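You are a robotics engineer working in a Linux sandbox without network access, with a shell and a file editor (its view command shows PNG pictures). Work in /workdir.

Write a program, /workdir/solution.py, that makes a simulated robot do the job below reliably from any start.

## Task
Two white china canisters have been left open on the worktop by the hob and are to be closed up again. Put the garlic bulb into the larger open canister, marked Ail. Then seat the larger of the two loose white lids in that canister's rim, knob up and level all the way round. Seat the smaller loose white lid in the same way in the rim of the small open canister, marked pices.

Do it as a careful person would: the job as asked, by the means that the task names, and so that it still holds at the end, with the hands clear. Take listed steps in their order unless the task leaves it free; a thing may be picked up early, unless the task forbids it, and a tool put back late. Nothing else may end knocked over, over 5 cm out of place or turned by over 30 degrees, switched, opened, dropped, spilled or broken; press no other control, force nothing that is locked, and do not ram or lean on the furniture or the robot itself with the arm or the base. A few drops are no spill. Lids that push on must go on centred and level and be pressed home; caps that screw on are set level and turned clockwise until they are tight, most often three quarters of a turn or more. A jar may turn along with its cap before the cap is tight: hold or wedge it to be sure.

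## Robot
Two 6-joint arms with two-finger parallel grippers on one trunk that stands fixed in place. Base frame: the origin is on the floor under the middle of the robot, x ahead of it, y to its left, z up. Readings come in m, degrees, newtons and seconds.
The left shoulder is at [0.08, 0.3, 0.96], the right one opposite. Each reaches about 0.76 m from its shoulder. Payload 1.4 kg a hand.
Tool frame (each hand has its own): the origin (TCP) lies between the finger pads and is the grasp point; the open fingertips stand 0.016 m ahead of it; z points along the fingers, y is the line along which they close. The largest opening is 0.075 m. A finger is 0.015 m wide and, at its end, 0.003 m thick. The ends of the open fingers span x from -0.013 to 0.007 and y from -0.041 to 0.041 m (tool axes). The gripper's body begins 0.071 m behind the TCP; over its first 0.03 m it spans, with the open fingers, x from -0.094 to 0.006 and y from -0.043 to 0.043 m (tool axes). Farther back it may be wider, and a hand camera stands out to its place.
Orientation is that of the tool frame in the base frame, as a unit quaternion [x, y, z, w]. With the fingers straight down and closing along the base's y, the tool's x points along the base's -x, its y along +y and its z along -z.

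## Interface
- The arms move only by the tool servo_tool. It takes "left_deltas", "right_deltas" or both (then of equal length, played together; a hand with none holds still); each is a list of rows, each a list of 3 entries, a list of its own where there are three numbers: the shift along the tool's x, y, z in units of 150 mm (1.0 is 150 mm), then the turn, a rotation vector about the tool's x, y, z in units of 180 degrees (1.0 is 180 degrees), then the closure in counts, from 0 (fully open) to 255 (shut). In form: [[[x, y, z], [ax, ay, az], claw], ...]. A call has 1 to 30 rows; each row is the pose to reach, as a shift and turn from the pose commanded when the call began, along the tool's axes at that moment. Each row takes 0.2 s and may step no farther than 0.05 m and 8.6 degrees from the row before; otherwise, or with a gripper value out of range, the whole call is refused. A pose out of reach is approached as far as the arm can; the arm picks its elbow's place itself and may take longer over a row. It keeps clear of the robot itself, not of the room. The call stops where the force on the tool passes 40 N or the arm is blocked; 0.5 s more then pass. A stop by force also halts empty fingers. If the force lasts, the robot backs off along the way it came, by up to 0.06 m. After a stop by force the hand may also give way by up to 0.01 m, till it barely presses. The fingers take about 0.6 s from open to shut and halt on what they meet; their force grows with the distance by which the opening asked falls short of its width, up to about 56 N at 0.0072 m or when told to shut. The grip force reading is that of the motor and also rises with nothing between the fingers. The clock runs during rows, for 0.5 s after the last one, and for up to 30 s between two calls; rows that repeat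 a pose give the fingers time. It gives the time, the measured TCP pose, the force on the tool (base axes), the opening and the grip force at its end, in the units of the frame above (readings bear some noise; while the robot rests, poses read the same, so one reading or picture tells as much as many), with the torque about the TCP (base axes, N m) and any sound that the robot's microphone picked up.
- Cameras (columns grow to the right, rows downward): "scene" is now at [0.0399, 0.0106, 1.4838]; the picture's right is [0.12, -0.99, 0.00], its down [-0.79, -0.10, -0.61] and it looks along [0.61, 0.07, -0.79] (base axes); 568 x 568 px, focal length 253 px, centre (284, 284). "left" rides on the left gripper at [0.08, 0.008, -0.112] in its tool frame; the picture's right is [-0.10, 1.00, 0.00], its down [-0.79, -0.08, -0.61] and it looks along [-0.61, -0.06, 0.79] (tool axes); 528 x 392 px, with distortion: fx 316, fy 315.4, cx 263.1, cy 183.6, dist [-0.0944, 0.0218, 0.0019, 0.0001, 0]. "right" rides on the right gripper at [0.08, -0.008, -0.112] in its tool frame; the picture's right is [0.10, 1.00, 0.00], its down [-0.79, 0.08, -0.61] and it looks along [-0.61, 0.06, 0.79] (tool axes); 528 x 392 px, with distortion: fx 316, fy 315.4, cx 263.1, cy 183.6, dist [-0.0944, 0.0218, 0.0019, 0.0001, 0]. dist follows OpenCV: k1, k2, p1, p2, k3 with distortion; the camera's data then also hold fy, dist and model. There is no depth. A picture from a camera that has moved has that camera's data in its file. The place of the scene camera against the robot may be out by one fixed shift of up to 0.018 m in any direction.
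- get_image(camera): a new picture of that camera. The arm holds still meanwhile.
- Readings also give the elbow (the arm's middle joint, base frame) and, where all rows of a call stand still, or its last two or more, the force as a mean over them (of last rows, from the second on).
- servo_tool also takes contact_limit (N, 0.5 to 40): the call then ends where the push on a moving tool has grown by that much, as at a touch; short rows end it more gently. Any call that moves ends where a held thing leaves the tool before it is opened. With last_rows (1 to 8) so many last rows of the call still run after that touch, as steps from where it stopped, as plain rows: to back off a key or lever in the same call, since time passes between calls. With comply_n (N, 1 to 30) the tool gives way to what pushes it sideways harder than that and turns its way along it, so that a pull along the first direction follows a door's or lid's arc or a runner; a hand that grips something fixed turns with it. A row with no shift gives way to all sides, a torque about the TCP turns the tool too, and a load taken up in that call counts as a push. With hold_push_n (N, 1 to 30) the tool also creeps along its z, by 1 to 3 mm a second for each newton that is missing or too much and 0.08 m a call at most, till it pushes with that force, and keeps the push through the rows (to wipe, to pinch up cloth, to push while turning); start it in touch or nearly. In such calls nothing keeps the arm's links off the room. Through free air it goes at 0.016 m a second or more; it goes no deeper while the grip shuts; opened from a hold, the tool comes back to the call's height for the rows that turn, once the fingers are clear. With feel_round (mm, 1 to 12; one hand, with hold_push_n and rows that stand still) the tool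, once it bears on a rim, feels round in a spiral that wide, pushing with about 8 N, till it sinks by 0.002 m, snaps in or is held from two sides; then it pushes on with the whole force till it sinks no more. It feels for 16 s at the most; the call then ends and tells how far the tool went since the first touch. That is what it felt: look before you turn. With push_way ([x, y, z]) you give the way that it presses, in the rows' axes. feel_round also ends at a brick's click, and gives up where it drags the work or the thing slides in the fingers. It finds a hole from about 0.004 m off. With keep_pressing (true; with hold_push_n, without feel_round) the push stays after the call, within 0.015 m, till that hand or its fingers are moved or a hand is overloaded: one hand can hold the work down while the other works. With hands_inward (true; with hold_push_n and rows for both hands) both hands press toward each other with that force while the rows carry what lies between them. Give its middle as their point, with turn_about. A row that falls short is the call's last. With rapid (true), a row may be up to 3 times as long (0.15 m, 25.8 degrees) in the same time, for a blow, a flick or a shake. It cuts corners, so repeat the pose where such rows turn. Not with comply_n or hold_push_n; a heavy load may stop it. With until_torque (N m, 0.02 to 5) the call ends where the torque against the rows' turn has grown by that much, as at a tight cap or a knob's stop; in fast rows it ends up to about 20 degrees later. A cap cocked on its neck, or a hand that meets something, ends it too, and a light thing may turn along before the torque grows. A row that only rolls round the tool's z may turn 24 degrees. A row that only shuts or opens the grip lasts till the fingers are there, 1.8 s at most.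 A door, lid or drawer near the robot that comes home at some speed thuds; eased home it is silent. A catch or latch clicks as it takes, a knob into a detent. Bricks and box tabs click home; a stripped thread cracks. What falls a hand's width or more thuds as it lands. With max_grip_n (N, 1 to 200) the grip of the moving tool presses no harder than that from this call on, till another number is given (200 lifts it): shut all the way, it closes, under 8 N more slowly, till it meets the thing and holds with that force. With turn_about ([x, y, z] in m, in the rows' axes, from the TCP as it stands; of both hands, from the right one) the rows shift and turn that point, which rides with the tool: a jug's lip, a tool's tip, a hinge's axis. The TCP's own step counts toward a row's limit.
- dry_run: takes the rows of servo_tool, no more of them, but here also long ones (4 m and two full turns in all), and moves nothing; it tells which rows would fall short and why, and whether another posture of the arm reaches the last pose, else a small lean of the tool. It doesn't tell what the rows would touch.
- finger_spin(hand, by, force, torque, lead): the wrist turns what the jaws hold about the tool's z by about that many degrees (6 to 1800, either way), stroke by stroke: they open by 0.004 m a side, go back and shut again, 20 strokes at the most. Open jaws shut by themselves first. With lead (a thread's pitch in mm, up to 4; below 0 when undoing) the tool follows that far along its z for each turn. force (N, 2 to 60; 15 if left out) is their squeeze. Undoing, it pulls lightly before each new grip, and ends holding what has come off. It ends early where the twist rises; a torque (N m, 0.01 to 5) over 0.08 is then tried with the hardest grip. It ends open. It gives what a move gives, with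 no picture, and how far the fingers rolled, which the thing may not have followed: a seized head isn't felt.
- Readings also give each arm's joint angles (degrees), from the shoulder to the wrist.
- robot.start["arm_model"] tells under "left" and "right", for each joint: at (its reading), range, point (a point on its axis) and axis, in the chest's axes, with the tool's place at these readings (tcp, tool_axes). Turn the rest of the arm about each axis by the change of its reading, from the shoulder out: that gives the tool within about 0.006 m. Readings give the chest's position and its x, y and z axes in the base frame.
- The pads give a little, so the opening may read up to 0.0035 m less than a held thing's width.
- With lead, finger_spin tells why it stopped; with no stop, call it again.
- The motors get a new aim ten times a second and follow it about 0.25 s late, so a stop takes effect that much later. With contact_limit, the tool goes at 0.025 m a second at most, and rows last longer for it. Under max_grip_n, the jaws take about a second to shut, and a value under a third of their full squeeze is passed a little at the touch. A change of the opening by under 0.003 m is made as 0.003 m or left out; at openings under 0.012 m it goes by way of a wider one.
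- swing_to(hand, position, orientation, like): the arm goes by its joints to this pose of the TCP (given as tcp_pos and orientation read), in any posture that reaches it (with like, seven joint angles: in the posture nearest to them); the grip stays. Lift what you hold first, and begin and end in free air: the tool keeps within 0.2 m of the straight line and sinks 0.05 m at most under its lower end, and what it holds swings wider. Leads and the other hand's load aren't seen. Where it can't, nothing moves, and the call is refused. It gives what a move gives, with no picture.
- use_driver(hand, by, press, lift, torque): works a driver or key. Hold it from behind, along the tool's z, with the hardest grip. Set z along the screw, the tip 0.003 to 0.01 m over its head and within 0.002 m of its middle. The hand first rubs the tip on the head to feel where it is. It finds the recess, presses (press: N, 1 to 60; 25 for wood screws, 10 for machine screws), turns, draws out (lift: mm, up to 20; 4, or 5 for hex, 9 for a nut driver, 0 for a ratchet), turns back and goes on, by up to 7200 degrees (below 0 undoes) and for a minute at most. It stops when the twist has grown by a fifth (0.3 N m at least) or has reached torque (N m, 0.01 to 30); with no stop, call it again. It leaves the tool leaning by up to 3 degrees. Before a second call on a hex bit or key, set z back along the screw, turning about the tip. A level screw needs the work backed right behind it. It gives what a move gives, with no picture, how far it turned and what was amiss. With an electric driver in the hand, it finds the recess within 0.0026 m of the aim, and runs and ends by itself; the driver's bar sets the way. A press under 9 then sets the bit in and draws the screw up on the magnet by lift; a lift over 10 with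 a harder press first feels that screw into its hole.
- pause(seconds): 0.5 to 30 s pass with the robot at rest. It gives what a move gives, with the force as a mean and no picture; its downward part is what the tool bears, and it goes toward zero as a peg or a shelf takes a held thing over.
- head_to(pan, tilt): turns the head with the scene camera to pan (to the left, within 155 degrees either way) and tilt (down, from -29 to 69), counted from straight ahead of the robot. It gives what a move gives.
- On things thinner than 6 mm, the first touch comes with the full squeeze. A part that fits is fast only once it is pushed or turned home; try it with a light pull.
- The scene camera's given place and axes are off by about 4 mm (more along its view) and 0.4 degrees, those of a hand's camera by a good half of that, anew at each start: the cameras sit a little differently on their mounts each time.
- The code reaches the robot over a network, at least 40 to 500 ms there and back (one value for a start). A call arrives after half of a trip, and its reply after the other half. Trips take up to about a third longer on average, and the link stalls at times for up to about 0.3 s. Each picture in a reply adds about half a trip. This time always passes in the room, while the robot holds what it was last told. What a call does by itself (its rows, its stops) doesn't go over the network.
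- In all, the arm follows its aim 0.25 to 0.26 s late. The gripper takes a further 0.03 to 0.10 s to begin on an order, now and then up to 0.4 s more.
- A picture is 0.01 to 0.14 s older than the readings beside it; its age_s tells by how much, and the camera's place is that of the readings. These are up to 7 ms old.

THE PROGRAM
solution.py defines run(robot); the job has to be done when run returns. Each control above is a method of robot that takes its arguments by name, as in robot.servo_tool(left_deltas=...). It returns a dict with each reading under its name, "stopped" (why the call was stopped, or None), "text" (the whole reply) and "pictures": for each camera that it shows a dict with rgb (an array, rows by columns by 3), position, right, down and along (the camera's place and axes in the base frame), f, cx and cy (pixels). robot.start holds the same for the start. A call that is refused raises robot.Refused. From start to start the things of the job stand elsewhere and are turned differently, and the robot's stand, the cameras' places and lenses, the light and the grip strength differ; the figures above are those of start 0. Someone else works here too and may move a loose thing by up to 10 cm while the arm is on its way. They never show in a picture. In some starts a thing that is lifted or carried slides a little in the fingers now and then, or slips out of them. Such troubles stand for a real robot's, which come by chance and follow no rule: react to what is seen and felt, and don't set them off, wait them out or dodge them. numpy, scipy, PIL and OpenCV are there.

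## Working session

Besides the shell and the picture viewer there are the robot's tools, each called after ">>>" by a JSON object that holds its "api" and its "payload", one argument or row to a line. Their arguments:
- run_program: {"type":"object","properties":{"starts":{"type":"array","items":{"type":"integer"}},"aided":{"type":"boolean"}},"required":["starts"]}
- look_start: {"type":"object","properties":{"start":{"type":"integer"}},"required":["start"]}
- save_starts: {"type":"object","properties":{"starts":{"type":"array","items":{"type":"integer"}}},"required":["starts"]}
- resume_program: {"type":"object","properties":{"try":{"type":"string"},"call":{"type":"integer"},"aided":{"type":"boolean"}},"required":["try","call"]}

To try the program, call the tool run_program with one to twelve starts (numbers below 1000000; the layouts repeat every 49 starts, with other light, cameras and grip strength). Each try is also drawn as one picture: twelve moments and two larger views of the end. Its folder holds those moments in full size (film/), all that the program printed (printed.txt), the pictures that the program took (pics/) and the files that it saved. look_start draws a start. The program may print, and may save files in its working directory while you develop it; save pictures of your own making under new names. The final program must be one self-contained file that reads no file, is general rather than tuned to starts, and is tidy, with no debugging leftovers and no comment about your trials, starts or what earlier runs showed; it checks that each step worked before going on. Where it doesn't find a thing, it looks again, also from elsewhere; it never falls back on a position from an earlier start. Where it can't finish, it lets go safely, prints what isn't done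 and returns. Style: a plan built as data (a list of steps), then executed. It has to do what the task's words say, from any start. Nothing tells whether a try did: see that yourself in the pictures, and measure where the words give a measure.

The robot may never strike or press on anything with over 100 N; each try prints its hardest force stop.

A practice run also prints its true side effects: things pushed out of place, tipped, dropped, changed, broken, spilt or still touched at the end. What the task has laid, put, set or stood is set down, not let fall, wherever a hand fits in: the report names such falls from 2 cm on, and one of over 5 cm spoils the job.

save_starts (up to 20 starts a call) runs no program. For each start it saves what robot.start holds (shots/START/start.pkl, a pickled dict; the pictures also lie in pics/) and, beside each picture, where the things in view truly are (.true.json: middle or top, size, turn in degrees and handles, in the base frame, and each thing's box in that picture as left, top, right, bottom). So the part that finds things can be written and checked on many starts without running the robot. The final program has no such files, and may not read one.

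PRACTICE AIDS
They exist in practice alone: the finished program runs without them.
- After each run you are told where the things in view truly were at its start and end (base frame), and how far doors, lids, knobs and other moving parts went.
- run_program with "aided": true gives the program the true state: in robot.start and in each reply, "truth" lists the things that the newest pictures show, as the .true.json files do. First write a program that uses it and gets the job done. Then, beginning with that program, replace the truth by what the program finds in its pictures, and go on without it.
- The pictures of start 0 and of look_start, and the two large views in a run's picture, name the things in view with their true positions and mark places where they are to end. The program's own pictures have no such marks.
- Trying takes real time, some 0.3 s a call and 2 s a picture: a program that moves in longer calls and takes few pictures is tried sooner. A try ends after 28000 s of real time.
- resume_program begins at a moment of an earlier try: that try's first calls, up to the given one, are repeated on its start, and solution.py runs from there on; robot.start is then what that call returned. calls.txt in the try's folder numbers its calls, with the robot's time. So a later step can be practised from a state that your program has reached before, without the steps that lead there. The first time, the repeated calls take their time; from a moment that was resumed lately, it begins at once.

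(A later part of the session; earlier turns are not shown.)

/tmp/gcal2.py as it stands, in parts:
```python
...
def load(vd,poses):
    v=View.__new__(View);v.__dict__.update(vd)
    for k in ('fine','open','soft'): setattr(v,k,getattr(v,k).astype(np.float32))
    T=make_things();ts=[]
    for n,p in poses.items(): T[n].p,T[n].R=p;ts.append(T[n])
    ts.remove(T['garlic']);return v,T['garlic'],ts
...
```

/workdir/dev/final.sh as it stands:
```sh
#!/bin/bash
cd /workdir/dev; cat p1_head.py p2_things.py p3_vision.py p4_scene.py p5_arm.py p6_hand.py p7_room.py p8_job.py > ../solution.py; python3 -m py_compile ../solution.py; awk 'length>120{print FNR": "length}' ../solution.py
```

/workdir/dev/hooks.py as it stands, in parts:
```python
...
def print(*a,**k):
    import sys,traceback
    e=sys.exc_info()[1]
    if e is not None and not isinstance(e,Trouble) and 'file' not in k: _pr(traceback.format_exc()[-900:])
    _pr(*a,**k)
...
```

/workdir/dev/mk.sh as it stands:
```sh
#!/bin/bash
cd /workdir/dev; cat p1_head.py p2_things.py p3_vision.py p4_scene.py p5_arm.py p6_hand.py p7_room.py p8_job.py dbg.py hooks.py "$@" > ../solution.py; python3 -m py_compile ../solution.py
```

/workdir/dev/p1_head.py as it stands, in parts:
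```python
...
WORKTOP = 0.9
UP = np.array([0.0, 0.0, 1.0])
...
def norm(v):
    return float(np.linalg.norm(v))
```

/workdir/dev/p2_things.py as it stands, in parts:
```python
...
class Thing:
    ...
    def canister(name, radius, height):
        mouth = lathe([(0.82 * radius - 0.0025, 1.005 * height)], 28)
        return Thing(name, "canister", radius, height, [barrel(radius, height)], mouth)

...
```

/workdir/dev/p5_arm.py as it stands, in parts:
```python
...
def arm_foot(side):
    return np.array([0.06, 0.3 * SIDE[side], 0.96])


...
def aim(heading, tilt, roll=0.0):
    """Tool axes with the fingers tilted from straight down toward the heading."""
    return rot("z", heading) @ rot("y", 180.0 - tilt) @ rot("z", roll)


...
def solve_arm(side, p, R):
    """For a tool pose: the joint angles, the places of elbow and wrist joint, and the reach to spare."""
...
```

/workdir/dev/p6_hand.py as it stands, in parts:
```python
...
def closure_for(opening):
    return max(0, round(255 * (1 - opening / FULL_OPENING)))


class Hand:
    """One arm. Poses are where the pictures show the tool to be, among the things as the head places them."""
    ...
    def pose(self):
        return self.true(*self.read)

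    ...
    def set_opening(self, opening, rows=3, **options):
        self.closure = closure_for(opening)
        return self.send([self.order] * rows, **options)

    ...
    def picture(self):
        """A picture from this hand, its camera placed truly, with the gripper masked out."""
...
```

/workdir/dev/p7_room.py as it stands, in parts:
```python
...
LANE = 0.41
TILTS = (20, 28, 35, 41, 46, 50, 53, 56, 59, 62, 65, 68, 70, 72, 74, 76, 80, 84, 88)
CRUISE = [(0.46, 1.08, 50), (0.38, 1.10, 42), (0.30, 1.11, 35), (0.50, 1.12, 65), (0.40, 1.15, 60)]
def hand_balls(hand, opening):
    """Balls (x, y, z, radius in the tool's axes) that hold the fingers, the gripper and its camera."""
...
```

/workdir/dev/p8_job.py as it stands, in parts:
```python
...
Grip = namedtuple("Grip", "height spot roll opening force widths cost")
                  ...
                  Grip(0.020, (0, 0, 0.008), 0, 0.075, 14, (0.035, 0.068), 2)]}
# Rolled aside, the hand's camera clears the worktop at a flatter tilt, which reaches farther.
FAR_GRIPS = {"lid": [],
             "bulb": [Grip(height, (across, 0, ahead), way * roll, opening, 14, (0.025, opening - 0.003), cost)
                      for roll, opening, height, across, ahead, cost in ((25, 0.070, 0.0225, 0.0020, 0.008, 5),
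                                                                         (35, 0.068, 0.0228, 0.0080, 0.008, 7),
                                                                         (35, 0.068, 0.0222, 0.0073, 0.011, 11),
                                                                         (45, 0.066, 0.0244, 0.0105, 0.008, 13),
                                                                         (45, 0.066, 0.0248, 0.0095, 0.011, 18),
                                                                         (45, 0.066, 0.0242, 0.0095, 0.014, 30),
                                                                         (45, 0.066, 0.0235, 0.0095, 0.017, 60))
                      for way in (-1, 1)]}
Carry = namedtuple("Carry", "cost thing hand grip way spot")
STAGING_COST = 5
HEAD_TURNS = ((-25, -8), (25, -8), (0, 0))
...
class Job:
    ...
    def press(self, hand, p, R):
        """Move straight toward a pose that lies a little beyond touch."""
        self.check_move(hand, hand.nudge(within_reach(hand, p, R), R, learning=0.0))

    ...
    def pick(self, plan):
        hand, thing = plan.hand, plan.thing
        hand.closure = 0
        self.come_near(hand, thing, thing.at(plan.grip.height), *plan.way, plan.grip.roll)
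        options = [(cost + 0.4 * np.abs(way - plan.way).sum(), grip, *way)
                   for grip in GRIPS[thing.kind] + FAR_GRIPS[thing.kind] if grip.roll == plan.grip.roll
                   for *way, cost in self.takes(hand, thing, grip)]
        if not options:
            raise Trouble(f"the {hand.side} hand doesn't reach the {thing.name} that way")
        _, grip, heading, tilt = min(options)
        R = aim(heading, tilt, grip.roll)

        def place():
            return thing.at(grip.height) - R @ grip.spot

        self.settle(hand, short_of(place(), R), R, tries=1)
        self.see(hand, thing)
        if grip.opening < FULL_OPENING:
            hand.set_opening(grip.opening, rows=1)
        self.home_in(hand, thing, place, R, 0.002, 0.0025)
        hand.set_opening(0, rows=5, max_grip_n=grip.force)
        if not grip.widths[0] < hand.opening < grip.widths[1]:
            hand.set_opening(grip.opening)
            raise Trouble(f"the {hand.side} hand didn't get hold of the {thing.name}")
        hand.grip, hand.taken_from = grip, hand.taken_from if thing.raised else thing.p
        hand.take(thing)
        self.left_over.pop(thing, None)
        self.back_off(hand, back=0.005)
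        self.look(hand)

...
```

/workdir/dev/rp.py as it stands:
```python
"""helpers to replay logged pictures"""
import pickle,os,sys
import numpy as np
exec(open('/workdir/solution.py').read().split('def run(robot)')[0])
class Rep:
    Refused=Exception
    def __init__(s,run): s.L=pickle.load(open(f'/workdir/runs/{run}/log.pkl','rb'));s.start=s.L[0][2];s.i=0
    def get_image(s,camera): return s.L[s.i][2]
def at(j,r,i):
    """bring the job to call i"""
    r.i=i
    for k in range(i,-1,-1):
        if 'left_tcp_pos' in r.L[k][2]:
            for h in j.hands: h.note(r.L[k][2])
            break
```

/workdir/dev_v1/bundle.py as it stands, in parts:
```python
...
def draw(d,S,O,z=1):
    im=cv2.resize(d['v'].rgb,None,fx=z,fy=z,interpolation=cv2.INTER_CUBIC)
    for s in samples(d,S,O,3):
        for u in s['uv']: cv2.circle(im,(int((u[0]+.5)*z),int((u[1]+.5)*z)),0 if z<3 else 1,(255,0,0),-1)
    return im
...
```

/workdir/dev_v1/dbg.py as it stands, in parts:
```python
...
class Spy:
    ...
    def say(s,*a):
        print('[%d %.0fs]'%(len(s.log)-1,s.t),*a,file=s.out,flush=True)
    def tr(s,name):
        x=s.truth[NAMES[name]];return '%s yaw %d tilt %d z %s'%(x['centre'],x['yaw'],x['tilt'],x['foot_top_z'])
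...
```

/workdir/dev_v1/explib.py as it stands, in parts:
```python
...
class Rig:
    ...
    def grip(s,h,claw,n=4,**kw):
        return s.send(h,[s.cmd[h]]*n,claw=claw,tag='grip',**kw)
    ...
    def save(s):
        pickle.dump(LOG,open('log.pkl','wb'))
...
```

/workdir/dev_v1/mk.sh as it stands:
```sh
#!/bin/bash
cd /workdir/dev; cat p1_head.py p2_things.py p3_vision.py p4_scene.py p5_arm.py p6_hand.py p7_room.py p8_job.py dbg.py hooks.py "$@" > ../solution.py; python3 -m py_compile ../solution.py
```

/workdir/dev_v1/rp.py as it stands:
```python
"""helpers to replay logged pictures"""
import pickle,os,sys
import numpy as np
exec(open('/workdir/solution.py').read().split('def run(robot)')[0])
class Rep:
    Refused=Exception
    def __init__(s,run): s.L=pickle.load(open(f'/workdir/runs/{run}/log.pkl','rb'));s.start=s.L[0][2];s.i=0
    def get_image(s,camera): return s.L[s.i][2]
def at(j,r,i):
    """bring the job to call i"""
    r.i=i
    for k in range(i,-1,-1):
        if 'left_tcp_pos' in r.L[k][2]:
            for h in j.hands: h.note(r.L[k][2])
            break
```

```bash
cd /workdir; ls -la /tmp/truths.pkl; ls shots | head -3; ls shots/46 shots/46/pics; grep -l truths.pkl /tmp/*.py dev/*.py; cat /tmp/lay.py; sed -n 1299p solution.py
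```

```text
-rw-r--r-- 1 agent agent 212 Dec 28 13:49 /tmp/truths.pkl
0
1
10
shots/46:
pics
start.pkl

shots/46/pics:
000_left.json
000_left.png
000_left.true.json
000_right.json
000_right.png
000_right.true.json
000_scene.json
000_scene.png
000_scene.true.json
/tmp/b.py
/tmp/lay.py
dev/fake.py
import json,numpy as np,glob,pickle
N={'garlic canister':'C','spice canister':'c','garlic canister lid':'L','spice canister lid':'l','garlic bulb':'g','salt canister':'S'}
A={}
for s in range(49):
    d={}
    for f in glob.glob(f'shots/{s}/pics/000_*.true.json'):
        j=json.load(open(f)); j=j if isinstance(j,list) else j.get('things',j)
        for x in j: d[x['name']]=x
    A[s]=d
    o=''
    for n,k in N.items():
        if n not in d: o+=f'{k} -- ';continue
        p=np.array(d[n]['centre'][:2]);r=[np.linalg.norm(p-(0.06,y)) for y in (0.3,-0.3)]
        o+=f'{k}({p[0]*100:.0f},{p[1]*100:.0f})'+(f'{r[0]*100:.0f}/{r[1]*100:.0f} ' if k!='S' else '')
    print(s,o)
pickle.dump(A,open('/tmp/truths.pkl','wb'))
            if canister.kind == "canister" and thing.raised and norm((thing.p - canister.p)[:2]) < canister.radius + 0.02:
```

```bash
cd /workdir; python3 /tmp/lay.py | sed -n '9p;28p;35p;47p'; cd dev; python3 - <<'E'
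s=open('p8_job.py').read()
s=s.replace('''            if canister.kind == "canister" and thing.raised and norm((thing.p - canister.p)[:2]) < canister.radius + 0.02:
''','''            over = thing.raised and norm((thing.p - canister.p)[:2]) < canister.radius + 0.02
            if over and canister.kind == "canister":
''');open('p8_job.py','w').write(s)
E
./mk.sh; OMP_NUM_THREADS=1 python3 fake.py 0 5 2>&1 | tail; ./final.sh
```

```text
8 C(66,-19)77/61 c(74,2)73/75 L(55,-9)62/53 l(61,8)60/67 g(77,20)71/87 S -- 
27 C(60,-16)72/56 c(73,-3)75/73 L(52,10)50/62 l(54,21)49/70 g(76,11)72/81 S(67,-30)
34 C(60,-19)73/55 c(62,-1)64/64 L(48,-0)51/51 l(39,16)36/56 g(76,6)74/78 S(63,-35)
46 C(58,-19)71/53 c(71,-2)73/71 L(54,-1)57/56 l(67,22)62/80 g(79,8)76/82 S(73,-33)
0 cpu 33 t 137 calls 85 g 5 L 0/-0 l 0/0 {'top': -0.019, 'fall garlic': 0.099} 
5 cpu 49 t 165 calls 105 g 9 L 1/0 l 3/-1 {'top': -0.012, 'fall garlic': 0.1, 'fall large lid': 0.015} 
```

>>> {"api": "run_program", "payload": {
  "starts": [100,101,102,103]
}}

```text
start 100: the program ran to its end; ended at 175 s after 87 calls; force stops 0; side effects: none; picture: runs/031_start100/film.png
truly, at the start (base frame, m): garlic bulb middle [0.63, 0.288, 0.926], turned 53.0 degrees; garlic canister middle [0.523, -0.097, 0.955], turned 78.0 degrees; garlic canister lid middle [0.434, 0.024, 0.918], turned 56.0 degrees; spice canister lid middle [0.352, 0.124, 0.918], turned 113.0 degrees; spice canister middle [0.52, 0.136, 0.944], turned 179.0 degrees; dishwasher program dial middle [0.459, -0.102, 0.777], turned to 0.0 degrees (shut 0.0, open 240.0); dishwasher power button middle [0.423, -0.053, 0.771], slid to -0.0 (shut 0.0, open 0.002); salt canister middle [0.747, -0.069, 0.955], turned -135.0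 degrees; salt canister lid middle [0.747, -0.069, 1.022], turned -135.0 degrees
truly, at the end (base frame, m): garlic canister middle [0.523, -0.097, 0.955], turned 78.0 degrees; garlic canister lid middle [0.522, -0.098, 1.022], turned 78.0 degrees; spice canister lid middle [0.519, 0.136, 1.0], turned 89.0 degrees; spice canister middle [0.52, 0.136, 0.944], turned 179.0 degrees; dishwasher program dial middle [0.459, -0.102, 0.777], turned to 0.0 degrees (shut 0.0, open 240.0)
truly, parts that move: dishwasher program dial turns from 0 (shut) to 240 (open) degrees: 0 at the start, 0 to 0 on the way, 0 at the end; dishwasher power button slides from 0 (shut) to 2 (open) mm: -0 at the start, -0 to -0 on the way, -0 at the end; dishwasher start button slides from 0 (shut) to 2 (open) mm: -0 at the start, -0 to -0 on the way, -0 at the end

start 101: the program ran to its end; ended at 211 s after 88 calls; force stops 0; side effects: none; picture: runs/031_start101/film.png
truly, at the start (base frame, m): garlic bulb middle [0.572, 0.384, 0.926], turned -100.0 degrees; garlic canister middle [0.627, -0.016, 0.955], turned -164.0 degrees; garlic canister lid middle [0.515, 0.126, 0.918], turned -142.0 degrees; spice canister lid middle [0.479, 0.323, 0.918], turned -147.0 degrees; spice canister middle [0.616, 0.237, 0.944], turned -38.0 degrees; dishwasher program dial middle [0.459, -0.031, 0.777], turned to 0.0 degrees (shut 0.0, open 240.0); dishwasher start button middle [0.664, -0.223, 0.771], slid to -0.0 (shut 0.0, open 0.002)
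truly, at the end (base frame, m): garlic canister middle [0.627, -0.016, 0.955], turned -163.0 degrees; garlic canister lid middle [0.625, -0.018, 1.022], turned -164.0 degrees; spice canister lid middle [0.616, 0.236, 1.0], turned -126.0 degrees; spice canister middle [0.616, 0.237, 0.944], turned -38.0 degrees
truly, parts that move: dishwasher program dial turns from 0 (shut) to 240 (open) degrees: 0 at the start, 0 to 0 on the way, 0 at the end; dishwasher start button slides from 0 (shut) to 2 (open) mm: -0 at the start, -0 to -0 on the way, -0 at the end; dishwasher power button slides from 0 (shut) to 2 (open) mm: -0 at the start, -0 to -0 on the way, -0 at the end

start 102: the program ran to its end; ended at 217 s after 89 calls; force stops 0; side effects: none; picture: runs/031_start102/film.png
truly, at the start (base frame, m): garlic bulb middle [0.646, 0.266, 0.926], turned -118.0 degrees; garlic canister middle [0.646, -0.103, 0.955], turned 69.0 degrees; garlic canister lid middle [0.497, 0.001, 0.918], turned 97.0 degrees; spice canister lid middle [0.472, 0.271, 0.918], turned 71.0 degrees; spice canister middle [0.636, 0.081, 0.944], turned -115.0 degrees; dishwasher program dial middle [0.495, -0.067, 0.777], turned to 0.0 degrees (shut 0.0, open 240.0); dishwasher power button middle [0.459, -0.018, 0.771], slid to -0.0 (shut 0.0, open 0.002); dishwasher start button middle [0.699, -0.258, 0.771], slid to -0.0 (shut 0.0, open 0.002)
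truly, at the end (base frame, m): garlic canister middle [0.646, -0.103, 0.955], turned 69.0 degrees; garlic canister lid middle [0.645, -0.103, 1.022], turned 68.0 degrees; spice canister lid middle [0.634, 0.081, 1.0], turned 62.0 degrees; spice canister middle [0.636, 0.081, 0.944], turned -115.0 degrees
truly, parts that move: dishwasher program dial turns from 0 (shut) to 240 (open) degrees: 0 at the start, 0 to 0 on the way, 0 at the end; dishwasher power button slides from 0 (shut) to 2 (open) mm: -0 at the start, -0 to -0 on the way, -0 at the end; dishwasher start button slides from 0 (shut) to 2 (open) mm: -0 at the start, -0 to -0 on the way, -0 at the end

start 103: the program ran to its end; ended at 283 s after 121 calls; force stops 0; side effects: none; picture: runs/031_start103/film.png
truly, at the start (base frame, m): garlic bulb middle [0.675, 0.147, 0.926], turned -4.0 degrees; garlic canister middle [0.78, -0.252, 0.955], turned 12.0 degrees; garlic canister lid middle [0.573, -0.053, 0.918], turned -140.0 degrees; spice canister lid middle [0.51, 0.128, 0.918], turned 40.0 degrees; spice canister middle [0.679, 0.004, 0.944], turned 108.0 degrees; dishwasher program dial middle [0.53, -0.102, 0.777], turned to 0.0 degrees (shut 0.0, open 240.0); dishwasher power button middle [0.494, -0.053, 0.771], slid to -0.0 (shut 0.0, open 0.002); dishwasher start button middle [0.734, -0.294, 0.771], slid to -0.0 (shut 0.0, open 0.002)
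truly, at the end (base frame, m): garlic bulb middle [0.788, -0.256, 0.93], turned -54.0 degrees; garlic canister middle [0.78, -0.252, 0.955], turned 12.0 degrees; garlic canister lid middle [0.776, -0.252, 1.022], turned -169.0 degrees; spice canister lid middle [0.743, -0.019, 1.0], turned 12.0 degrees; spice canister middle [0.747, -0.016, 0.944], turned 107.0 degrees
truly, parts that move: dishwasher program dial turns from 0 (shut) to 240 (open) degrees: 0 at the start, 0 to 0 on the way, 0 at the end; dishwasher power button slides from 0 (shut) to 2 (open) mm: -0 at the start, -0 to -0 on the way, -0 at the end; dishwasher start button slides from 0 (shut) to 2 (open) mm: -0 at the start, -0 to -0 on the way, -0 at the end
```

```bash
cd /workdir/runs; for d in 031_*; do echo "== $d"; cat $d/printed.txt; done; ls 031_start103 031_start103/film; head -30 031_start103/calls.txt | cut -c1-150
```

```text
== 031_start100
== 031_start101
== 031_start102
== 031_start103
031_start103:
calls.txt
film
film.png
pics
printed.txt
solution.py

031_start103/film:
00_0s.png
01_17s.png
02_44s.png
03_67s.png
04_87s.png
05_113s.png
06_129s.png
07_156s.png
08_179s.png
09_216s.png
10_246s.png
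11_283s.png
1 3.7 s servo_tool
2 7.3 s servo_tool
3 7.3 s get_image
4 16.7 s servo_tool
5 16.8 s get_image
6 22.2 s servo_tool
7 25.2 s servo_tool
8 25.3 s get_image
9 31.0 s servo_tool
10 44.3 s servo_tool
11 44.4 s get_image
12 48.4 s servo_tool
13 48.5 s get_image
14 50.9 s servo_tool
15 51.0 s get_image
16 53.2 s servo_tool
17 54.2 s servo_tool
18 54.3 s get_image
19 57.6 s servo_tool
20 59.6 s servo_tool
21 59.7 s get_image
22 66.7 s servo_tool
23 68.5 s servo_tool
24 68.6 s get_image
25 72.0 s servo_tool
26 73.2 s servo_tool
27 73.3 s get_image
28 75.4 s servo_tool
29 76.6 s servo_tool
30 77.8 s servo_tool
```

View /workdir/runs/031_start103/film.png

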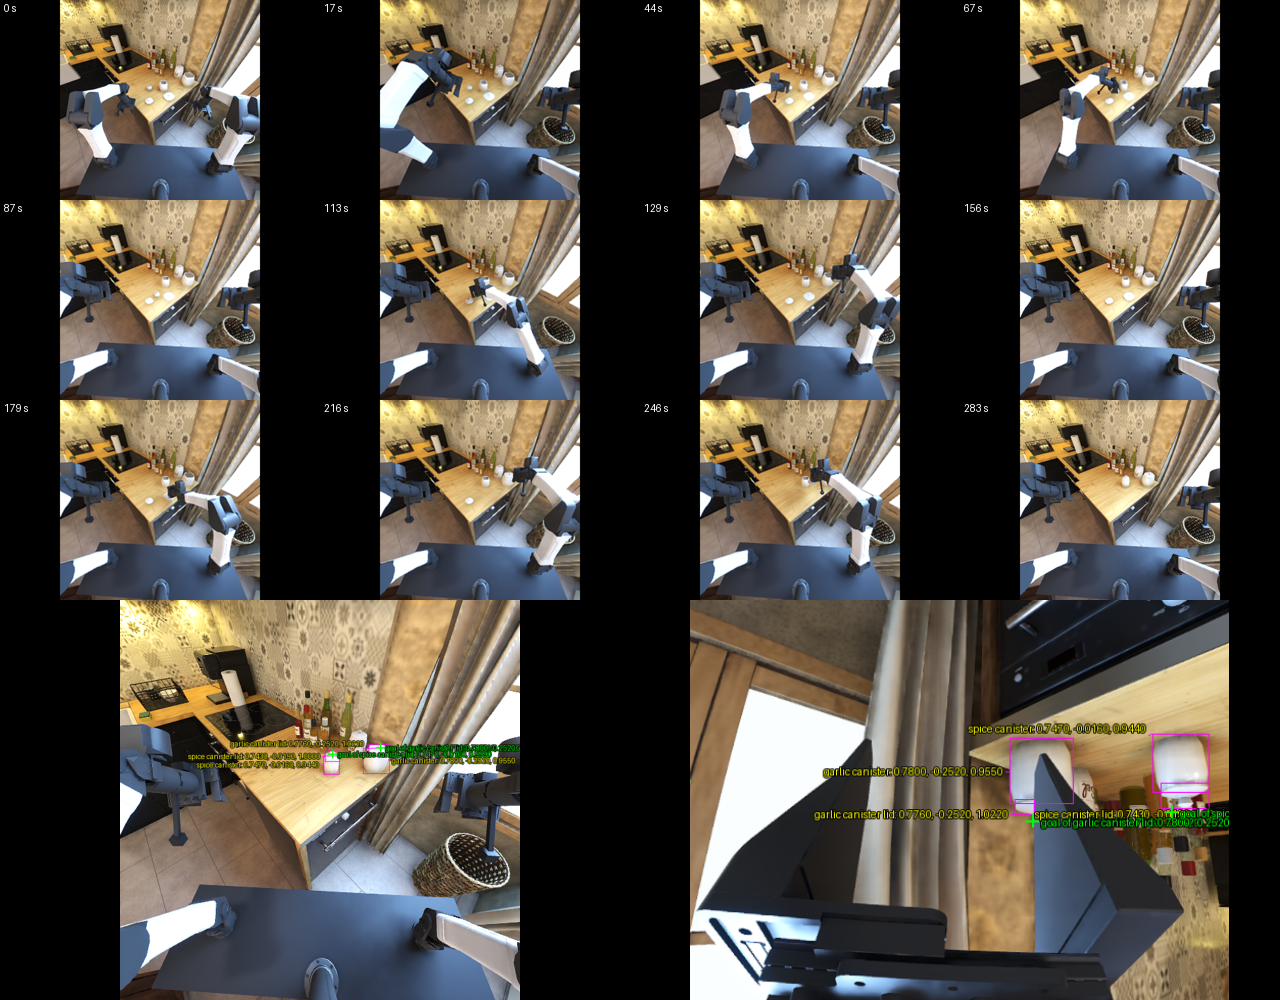

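```bash
cd /workdir/runs/031_start103; ls pics | grep png | tr '\n' ' '; python3 - <<'E'
from PIL import Image,ImageDraw
import glob
fs=sorted(glob.glob('film/*.png'))[3:10]+sorted(glob.glob('film/*.png'))[-1:]
W=Image.new('RGB',(1600,800))
for i,f in enumerate(fs):
    im=Image.open(f).convert('RGB');s=im.size[0]/200
    c=im.crop([int(v*s) for v in (80,55,150,125)]).resize((400,400),Image.BICUBIC);ImageDraw.Draw(c).text((4,4),f,fill='red');W.paste(c,(i%4*400,i//4*400))
W.save('/tmp/m.png')
E
```

```text
000_left.png 000_right.png 000_scene.png 004_scene.png 007_left.png 011_right.png 016_left.png 018_left.png 021_left.png 024_left.png 028_left.png 032_left.png 036_left.png 045_scene.png 048_right.png 050_right.png 055_right.png 057_right.png 061_right.png 064_right.png 066_right.png 070_right.png 077_scene.png 078_scene.png 081_right.png 083_right.png 086_right.png 090_right.png 092_right.png 095_right.png 098_right.png 101_right.png 108_right.png 111_right.png 113_scene.png 115_right.png 118_right.png 121_right.png 124_right.png 126_right.png 129_right.png 133_right.png 137_right.png 143_right.png 146_right.png 
```

View /tmp/m.png

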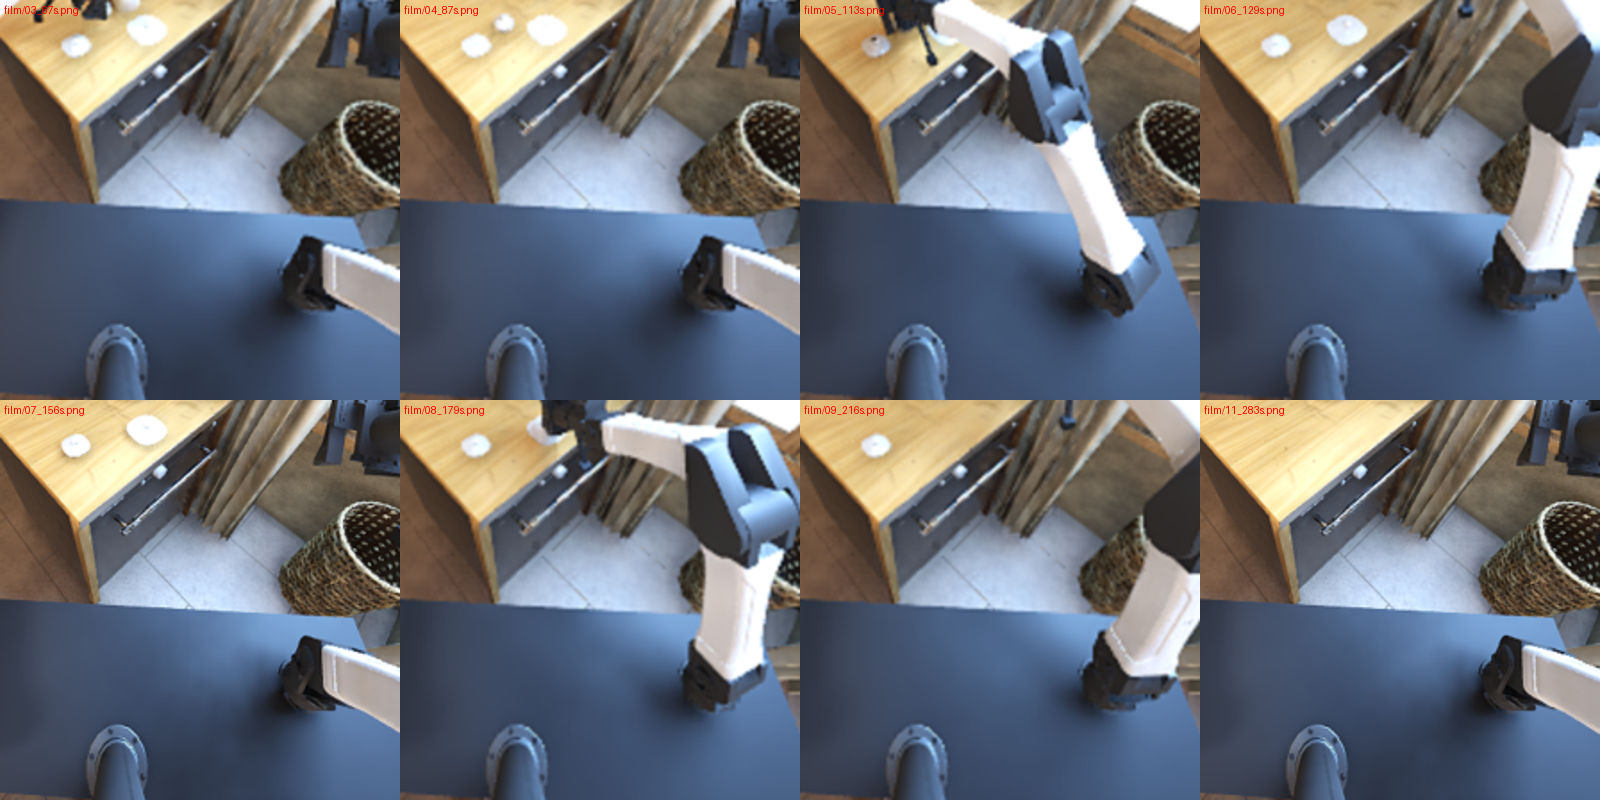

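```bash
cd /workdir/runs/031_start103; python3 - <<'E'
from PIL import Image,ImageDraw
import glob
fs=['pics/000_scene.png','pics/004_scene.png','film/01_17s.png','film/02_44s.png','film/03_67s.png','pics/045_scene.png','pics/077_scene.png','pics/113_scene.png']
W=Image.new('RGB',(1600,800))
for i,f in enumerate(fs):
    im=Image.open(f).convert('RGB');s=im.size[0]/200
    c=im.crop([int(v*s) for v in (80,55,140,115)]) if False else im.crop([int(v*im.size[0]) for v in (.40,.28,.72,.60)])
    c=c.resize((400,400),Image.BICUBIC);ImageDraw.Draw(c).text((4,4),f+str(im.size),fill='red');W.paste(c,(i%4*400,i//4*400))
W.save('/tmp/m.png')
E
```

```text
(no output)
```

View /tmp/m.png

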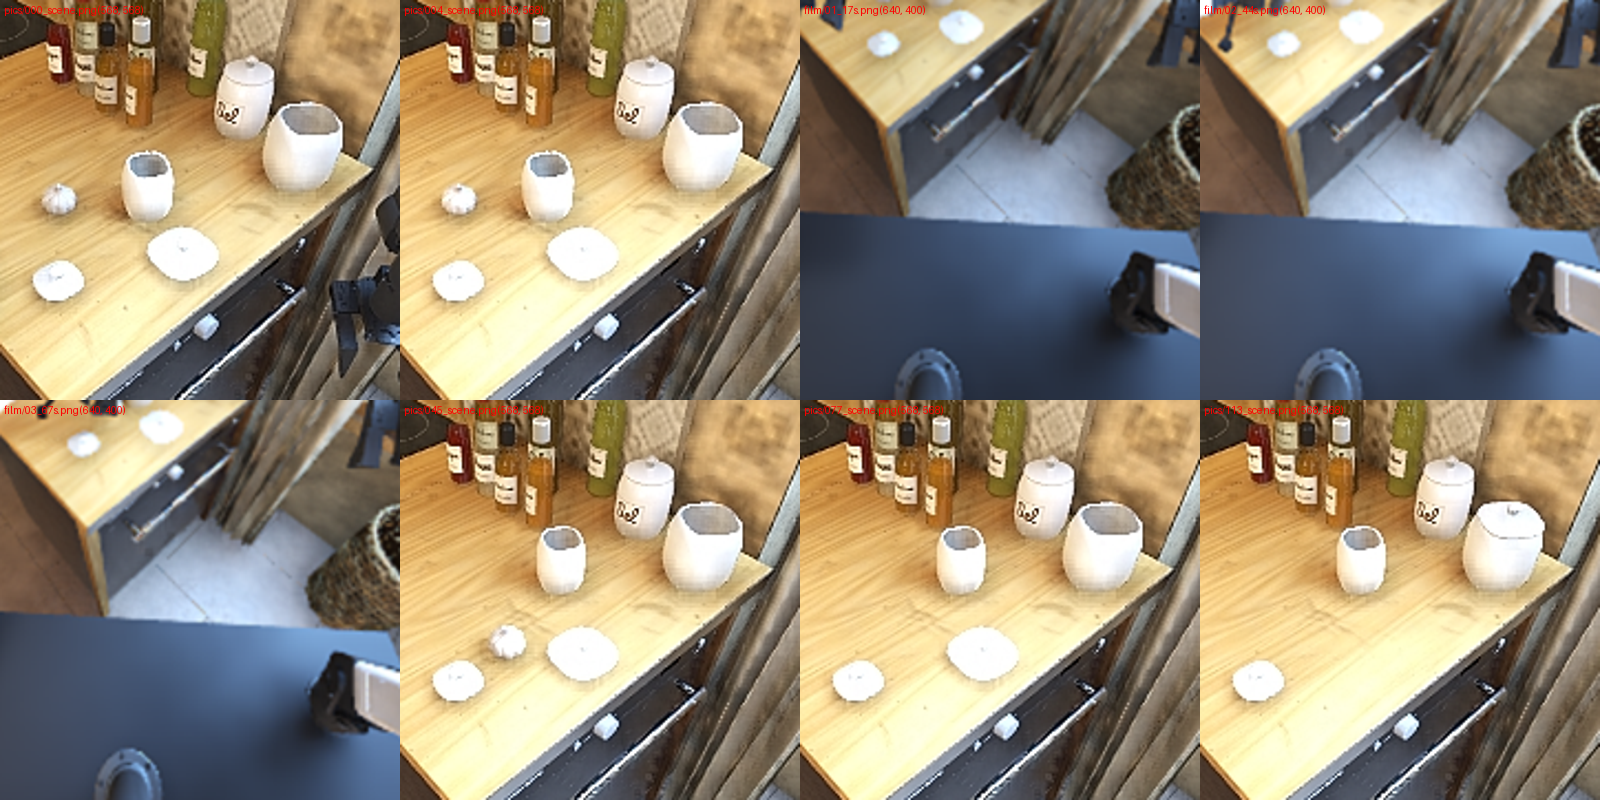

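```bash
cd /workdir/runs/031_start103; python3 - <<'E'
from PIL import Image,ImageDraw
import json,numpy as np
fs=['007_left','011_right','016_left','018_left','021_left','024_left','028_left','032_left','036_left']
W=Image.new('RGB',(528*3,392*3))
for i,f in enumerate(fs):
    im=Image.open('pics/%s.png'%f).convert('RGB').rotate(180);ImageDraw.Draw(im).text((4,4),f,fill='red');W.paste(im,(i%3*528,i//3*392))
    j=json.load(open('pics/%s.json'%f));print(f,np.round(j['position'],3),np.round(j['along'],2))
W.save('/tmp/m.png')
E
```

```text
007_left [0.27  0.242 1.189] [ 0.82 -0.32 -0.47]
011_right [ 0.276 -0.237  1.189] [ 0.82  0.31 -0.48]
016_left [0.476 0.234 0.955] [ 0.91 -0.41 -0.04]
018_left [0.529 0.216 0.952] [ 0.91 -0.42 -0.04]
021_left [0.549 0.208 0.921] [ 0.91 -0.42 -0.03]
024_left [0.55  0.205 0.918] [ 0.91 -0.42 -0.04]
028_left [0.546 0.207 0.959] [ 0.91 -0.41 -0.04]
032_left [0.554 0.208 0.961] [ 0.24 -0.97 -0.04]
036_left [0.554 0.204 0.929] [ 0.23 -0.97 -0.  ]
```

View /tmp/m.png

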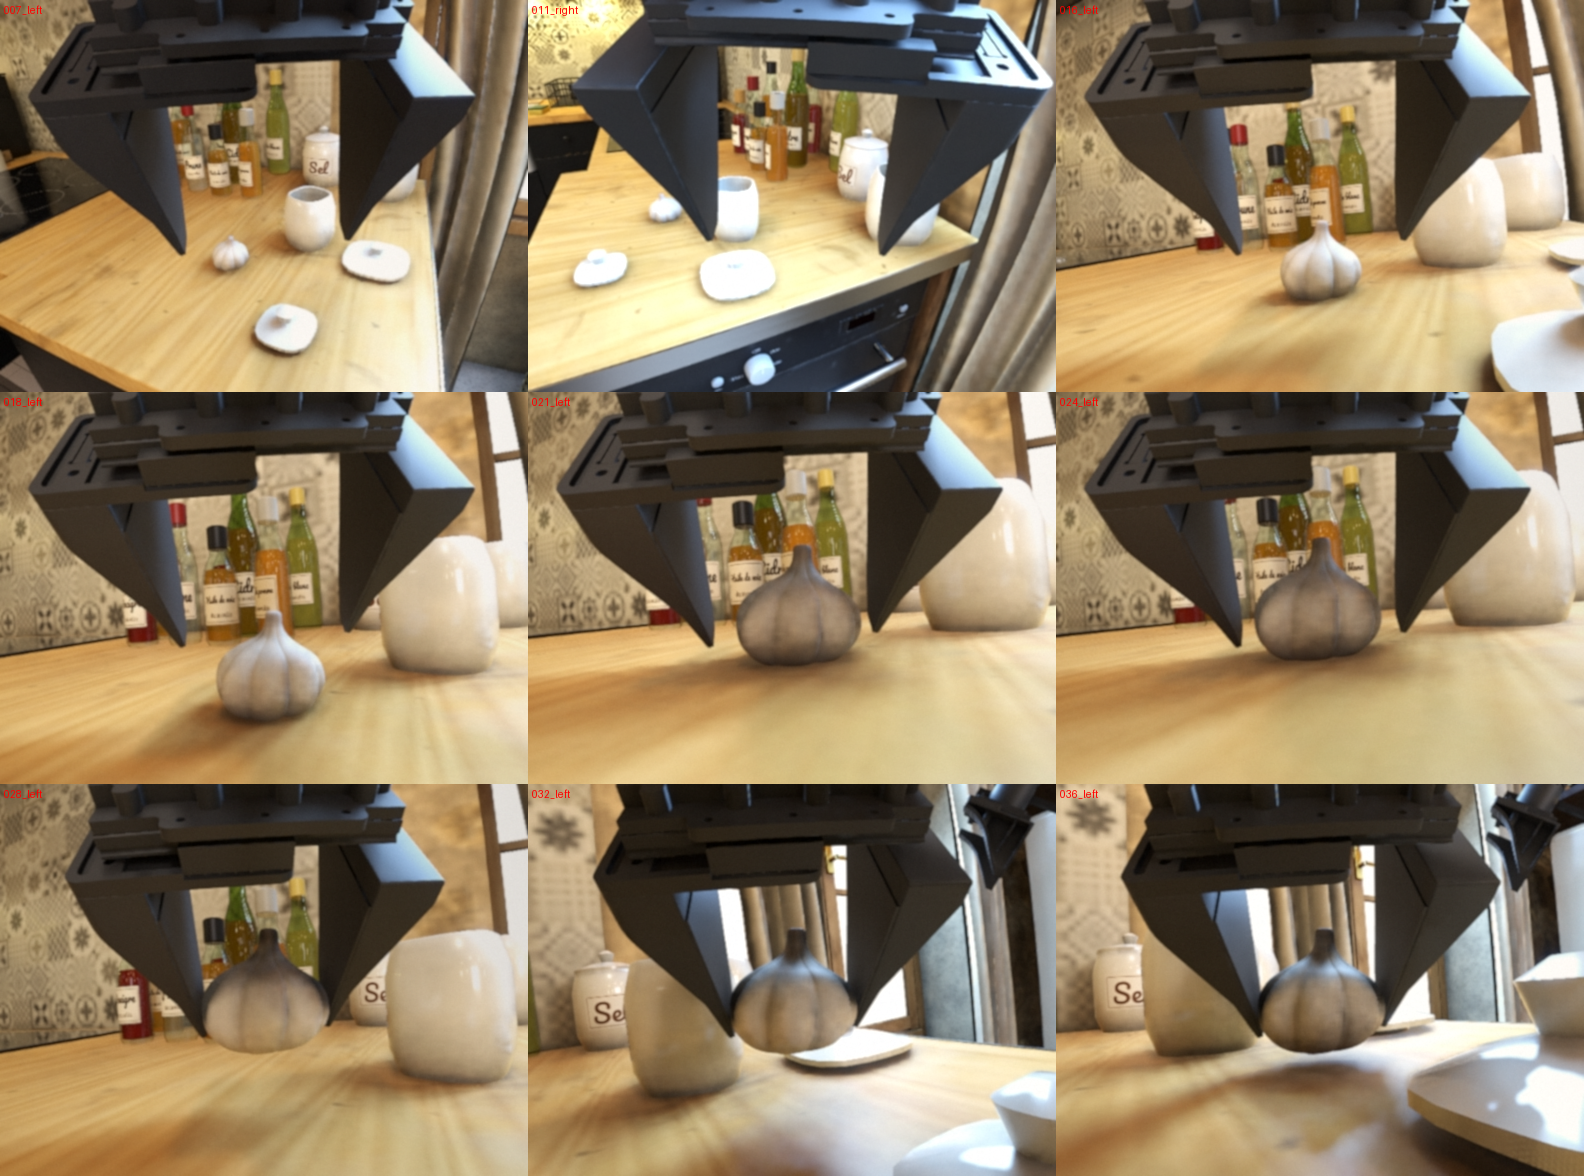

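```bash
cd /workdir; dev/mk.sh; cat > /tmp/reach.py <<'E'
exec(open('/workdir/dev/rp.py').read())
T=pickle.load(open('/tmp/truths.pkl','rb'))
for n in (8,27,34,46):
    g=np.array(T[n]['garlic bulb']['centre']);print(n,g,'%.3f'%norm((g-arm_foot('left'))[:2]))
st=pickle.load(open('/workdir/shots/46/start.pkl','rb'))
h=Hand(type('R',(),{'start':st}),'left')
# furthest TCP with the lower fingertip close over the worktop
for roll in (0,25,35,45,50,55,60,70,90,-45,-55,-60):
    best=None
    for op in (0.066,0.058):
      for tilt in np.arange(50,92,1.):
        for off in range(-24,25,3):
            R=aim(off,tilt,roll);B=hand_balls(h,op);z=(B[:,:3]@R.T)[:,2]-B[:,3]
            tip=min(z[0],z[1]);
            if z.min()<tip-1e-6: continue
            zz=WORKTOP-tip+.001
            lo,hi=.6,.85
            for _ in range(12):
                m=(lo+hi)/2
                if solve_arm('left',arm_foot('left')*(1,1,0)+(m,0,zz),R)[2]>.005: lo=m
                else: hi=m
            if best is None or lo>best[0]: best=(round(lo,4),tilt,off,op,round(zz-.9,4))
    print(roll,best)
E
python3 /tmp/reach.py; grep -h "garlic" runs/030_start83/dbg.txt | head -5; grep -h "LOAD" runs/030_start83/dbg.txt | head -2; ls -d runs/*start46
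```

```text
8 [0.768 0.202 0.926] 0.715
27 [0.758 0.106 0.926] 0.724
34 [0.758 0.056 0.926] 0.739
46 [0.789 0.084 0.926] 0.760
0 (0.6826, np.float64(54.0), 0, 0.058, np.float64(0.0142))
25 (0.7133, np.float64(62.0), -6, 0.058, np.float64(0.0241))
35 (0.7315, np.float64(67.0), -9, 0.058, np.float64(0.0278))
45 (0.7495, np.float64(73.0), -12, 0.066, np.float64(0.0338))
50 (0.7593, np.float64(77.0), -12, 0.066, np.float64(0.0353))
55 (0.7609, np.float64(77.0), -12, 0.058, np.float64(0.0339))
60 (0.7605, np.float64(76.0), -12, 0.058, np.float64(0.0354))
70 (0.7559, np.float64(72.0), -15, 0.058, np.float64(0.038))
90 (0.7481, np.float64(65.0), -15, 0.058, np.float64(0.04))
-45 (0.7396, np.float64(69.0), 12, 0.066, np.float64(0.0341))
-55 (0.7547, np.float64(74.0), 12, 0.066, np.float64(0.0374))
-60 (0.7605, np.float64(76.0), 12, 0.058, np.float64(0.0354))
[9 32s] PLAN garlic cost 52.9 left grip 8/45 way [-49.  72.] off bearing -30 off axis 41 (array([52., 10., 90.]), 0)
[20 90s] TROUBLE the left hand didn't get hold of the garlic
[24 102s] PLAN garlic cost 93.7 left grip 14/45 way [-42.1  74. ] off bearing -24 off axis -42 (array([68., 12., 90.]), 0)
[50 191s] PLAN garlic cost 7.0 left grip 2/0 way [-16.4  53. ] off bearing 0 off axis -16 None
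[37 161s] look left sc?:0.31/0.08 sc?:0.46/0.15 shift [10.3 -1.2 -6.7] twist [ 0.1  2.4 -1.9] tilt 74 s6 LOAD 0.57 0.89 grip [ 8.6  0.  17.6] lean 0.4 yaw 0 TRUE [0.78, 0.065, 0.964] yaw 78 tilt 3 z [0.937, 0.991]
[40 172s] look left sc:0.69/0.36 shift [11.2  0.5 -6.4] twist [-0.2  2.9 -1.6] tilt 67 s105 LOAD 0.49 0.88 grip [ 8.6  0.  17.6] lean 7.1 yaw 21 TRUE [0.674, 0.126, 0.964] yaw 98 tilt 8 z [0.933, 0.995]
runs/022_start46
runs/024_start46
runs/025_start46
runs/026_start46
runs/027_start46
```

>>> {"api": "run_program", "payload": {
  "starts": [95,144],
  "aided": true
}}

```text
start 95: the program ran to its end; ended at 268 s after 59 calls; force stops 0; side effects: none; picture: runs/032_start95/film.png
truly, at the start (base frame, m): garlic bulb middle [0.789, 0.084, 0.926], turned 37.0 degrees; garlic canister middle [0.577, -0.189, 0.955], turned -134.0 degrees; garlic canister lid middle [0.536, -0.014, 0.918], turned -131.0 degrees; spice canister lid middle [0.672, 0.217, 0.918], turned 119.0 degrees; spice canister middle [0.711, -0.021, 0.944], turned 149.0 degrees; dishwasher start button middle [0.512, -0.327, 0.771], slid to -0.0 (shut 0.0, open 0.002); dishwasher program dial middle [0.503, -0.047, 0.777], turned to 0.0 degrees (shut 0.0, open 240.0); dishwasher power button middle [0.512, 0.013, 0.771], slid to -0.0 (shut 0.0, open 0.002); salt canister middle [0.73, -0.327, 0.955], turned -180.0 degrees; salt canister lid middle [0.73, -0.327, 1.022], turned -180.0 degrees
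truly, at the end (base frame, m): garlic bulb middle [0.804, 0.098, 0.926], turned 54.0 degrees; garlic canister middle [0.577, -0.189, 0.955], turned -134.0 degrees; garlic canister lid middle [0.536, -0.014, 0.918], turned -131.0 degrees; spice canister lid middle [0.663, 0.127, 0.918], turned 124.0 degrees; spice canister middle [0.711, -0.021, 0.944], turned 149.0 degrees; salt canister lid middle [0.73, -0.327, 1.022], turned -180.0 degrees; salt canister middle [0.73, -0.327, 0.955], turned -180.0 degrees
truly, parts that move: dishwasher start button slides from 0 (shut) to 2 (open) mm: -0 at the start, -0 to -0 on the way, -0 at the end; dishwasher program dial turns from 0 (shut) to 240 (open) degrees: 0 at the start, 0 to 0 on the way, 0 at the end; dishwasher power button slides from 0 (shut) to 2 (open) mm: -0 at the start, -0 to -0 on the way, -0 at the end
put the garlic into the large canister: the left hand doesn't see the small lid where it was
put the garlic into the large canister: the small lid slipped out of the left hand
put the garlic into the large canister: the small lid slipped out of the left hand
put the garlic into the large canister: the left hand didn't get hold of the garlic
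put the garlic into the large canister: no hand can bring the garlic to the large canister
put the garlic into the large canister: no hand can bring the garlic to the large canister
Not done: put the garlic into the large canister; seat the large lid on the large canister; seat the small lid on the small canister

start 144: the program ran to its end; ended at 91 s after 11 calls; force stops 0; side effects: none; picture: runs/032_start144/film.png
truly, at the start (base frame, m): garlic bulb middle [0.789, 0.084, 0.926], turned 37.0 degrees; garlic canister middle [0.577, -0.189, 0.955], turned -134.0 degrees; garlic canister lid middle [0.536, -0.014, 0.918], turned -131.0 degrees; spice canister lid middle [0.672, 0.217, 0.918], turned 119.0 degrees; spice canister middle [0.711, -0.021, 0.944], turned 149.0 degrees; dishwasher start button middle [0.512, -0.327, 0.771], slid to -0.0 (shut 0.0, open 0.002); dishwasher program dial middle [0.503, -0.047, 0.777], turned to 0.0 degrees (shut 0.0, open 240.0); dishwasher power button middle [0.512, 0.013, 0.771], slid to -0.0 (shut 0.0, open 0.002); salt canister middle [0.73, -0.327, 0.955], turned -180.0 degrees; salt canister lid middle [0.73, -0.327, 1.022], turned -180.0 degrees
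truly, at the end (base frame, m): garlic bulb middle [0.789, 0.084, 0.926], turned 37.0 degrees; garlic canister middle [0.577, -0.189, 0.955], turned -134.0 degrees; garlic canister lid middle [0.536, -0.014, 0.918], turned -131.0 degrees; spice canister lid middle [0.672, 0.217, 0.918], turned 119.0 degrees; spice canister middle [0.711, -0.021, 0.944], turned 149.0 degrees; dishwasher start button middle [0.512, -0.327, 0.771], slid to -0.0 (shut 0.0, open 0.002); salt canister lid middle [0.73, -0.327, 1.022], turned -180.0 degrees; salt canister middle [0.73, -0.327, 0.955], turned -180.0 degrees
truly, parts that move: dishwasher start button slides from 0 (shut) to 2 (open) mm: -0 at the start, -0 to -0 on the way, -0 at the end; dishwasher program dial turns from 0 (shut) to 240 (open) degrees: 0 at the start, 0 to 0 on the way, 0 at the end; dishwasher power button slides from 0 (shut) to 2 (open) mm: -0 at the start, -0 to -0 on the way, -0 at the end
put the garlic into the large canister: no hand can bring the garlic to the large canister
put the garlic into the large canister: no hand can bring the garlic to the large canister
put the garlic into the large canister: no hand can bring the garlic to the large canister
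Not done: put the garlic into the large canister; seat the large lid on the large canister; seat the small lid on the small canister
```

```bash
cd /workdir/dev; cp -r /workdir/dev /workdir/dev_bak1; python3 - <<'E'
def edit(f,*pairs):
    s=open(f).read()
    for a,b in pairs:
        assert s.count(a)==1,(f,a,s.count(a))
        s=s.replace(a,b)
    open(f,'w').write(s)
s=open('p8_job.py').read()
old=s[s.index('# Rolled aside'):s.index('Carry = namedtuple')]
new='''# Rolled aside, the hand's camera clears the worktop at a flatter tilt, which reaches farther.
ROLLED_GRIPS = [Grip(0.0225, (0.0020, 0, 0.008), 25, 0.070, 14, (0.025, 0.067), 5),
                Grip(0.0228, (0.0080, 0, 0.008), 35, 0.068, 14, (0.025, 0.065), 7),
                Grip(0.0222, (0.0073, 0, 0.011), 35, 0.068, 14, (0.025, 0.065), 11),
                Grip(0.0244, (0.0105, 0, 0.008), 45, 0.066, 14, (0.025, 0.063), 13),
                Grip(0.0248, (0.0095, 0, 0.011), 45, 0.066, 14, (0.025, 0.063), 18),
                Grip(0.0242, (0.0095, 0, 0.014), 45, 0.066, 14, (0.025, 0.063), 30),
                Grip(0.0270, (0.0135, 0, 0.008), 52, 0.066, 14, (0.025, 0.063), 20),
                Grip(0.0265, (0.0135, 0, 0.011), 52, 0.066, 14, (0.025, 0.063), 25),
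                Grip(0.0262, (0.0130, 0, 0.014), 52, 0.066, 14, (0.025, 0.063), 36),
                Grip(0.0258, (0.0125, 0, 0.017), 52, 0.066, 14, (0.025, 0.063), 60)]
FAR_GRIPS = {"lid": [], "bulb": ROLLED_GRIPS + [grip._replace(roll=-grip.roll) for grip in ROLLED_GRIPS]}
'''
edit('p8_job.py',(old,new),
('''        hand.set_opening(0, rows=5, max_grip_n=grip.force)
''','''        if abs(grip.roll) > 30:
            # The lower finger has to stay under the thing's belly, so the hand follows it down as it closes.
            lower = -np.sign(R[2, 1]) * R[:, 1]
            self.press(hand, place() - 0.003 * UP, R)
            hand.closure = closure_for(grip.opening - 0.008)
            self.press(hand, place() - 0.004 * UP + 0.004 * lower, R)
        hand.set_opening(0, rows=5, max_grip_n=grip.force)
'''))
edit('p7_room.py',('74, 76, 80, 84, 88)','74, 76, 78, 80, 84, 88)'))
E
cat > x4.py <<'E'

_so=Hand.set_opening
def so(h,op,rows=3,**k):
    if 'max_grip_n' in k:
        v=h.picture();G.draw(v,[],'pre');G.say('PRE tcp z %.1f'%(h.pose[0][2]*1000-900),G.tr('garlic'))
    r=_so(h,op,rows,**k)
    if 'max_grip_n' in k:
        v=h.picture();G.draw(v,[],'post');G.say('POST op %.1f tcp z %.1f'%(h.opening*1000,h.pose[0][2]*1000-900),G.tr('garlic'))
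    return r
Hand.set_opening=so
class Done(BaseException): pass
_sd=Job.set_down
def sd(j,h,*a):
    t=h.load;_sd(j,h,*a)
    if t.kind=='bulb': raise Done()
Job.set_down=sd
_run2=run
def run(robot):
    try: _run2(robot)
    except Done: print('staged')
E
./mk.sh x4.py; cat /tmp/p19.py | head -20
```

```text
exec(open('/workdir/dev/rp.py').read())
import time;exec(open('/workdir/dev/dbg.py').read())
run,upto=sys.argv[1],int(sys.argv[2])
r=Rep(run);j=Job(r)
for i,(n,k,rep) in enumerate(r.L[:upto+1]):
    if n=='get_image':
        at(j,r,i)
        if k['camera']=='scene': j.survey()
        else: j.look(j.hands[k['camera']=='right'])
at(j,r,upto)
g,c=j.things['garlic'],j.things['large canister']
print([h.shift*1000 for h in j.hands],j.hands[0].head_error*1000)
for h in j.hands:
    for gr in GRIPS['bulb']:
        t=j.takes(h,g,gr);p=j.puts(h,g,gr,c);print(h.side,len(t),len(p),t[:,2].min() if len(t) else None,p[:,2].min() if len(p) else None)
S=j.free_spots(g);print(len(S),np.array(S)[:,:2].T*100)
for s in S[:12]: print(s*100,[ (len(t),t[:,2].min() if len(t) else None) for t in [j.takes(h,g,GRIPS['bulb'][0],s+.019*UP) for h in j.hands]])
t=time.time();print(j.plan_fetch(g,c),time.time()-t);print(j.plan_carry(g,c,[j.things["small lid"].p]))
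im=j.head.rgb.astype(np.uint8).copy();im[j.head.wood<.5]//=2
for s in S: cv2.circle(im,tuple(j.head.project(s).astype(int).tolist()),1,(255,0,0),-1)
```

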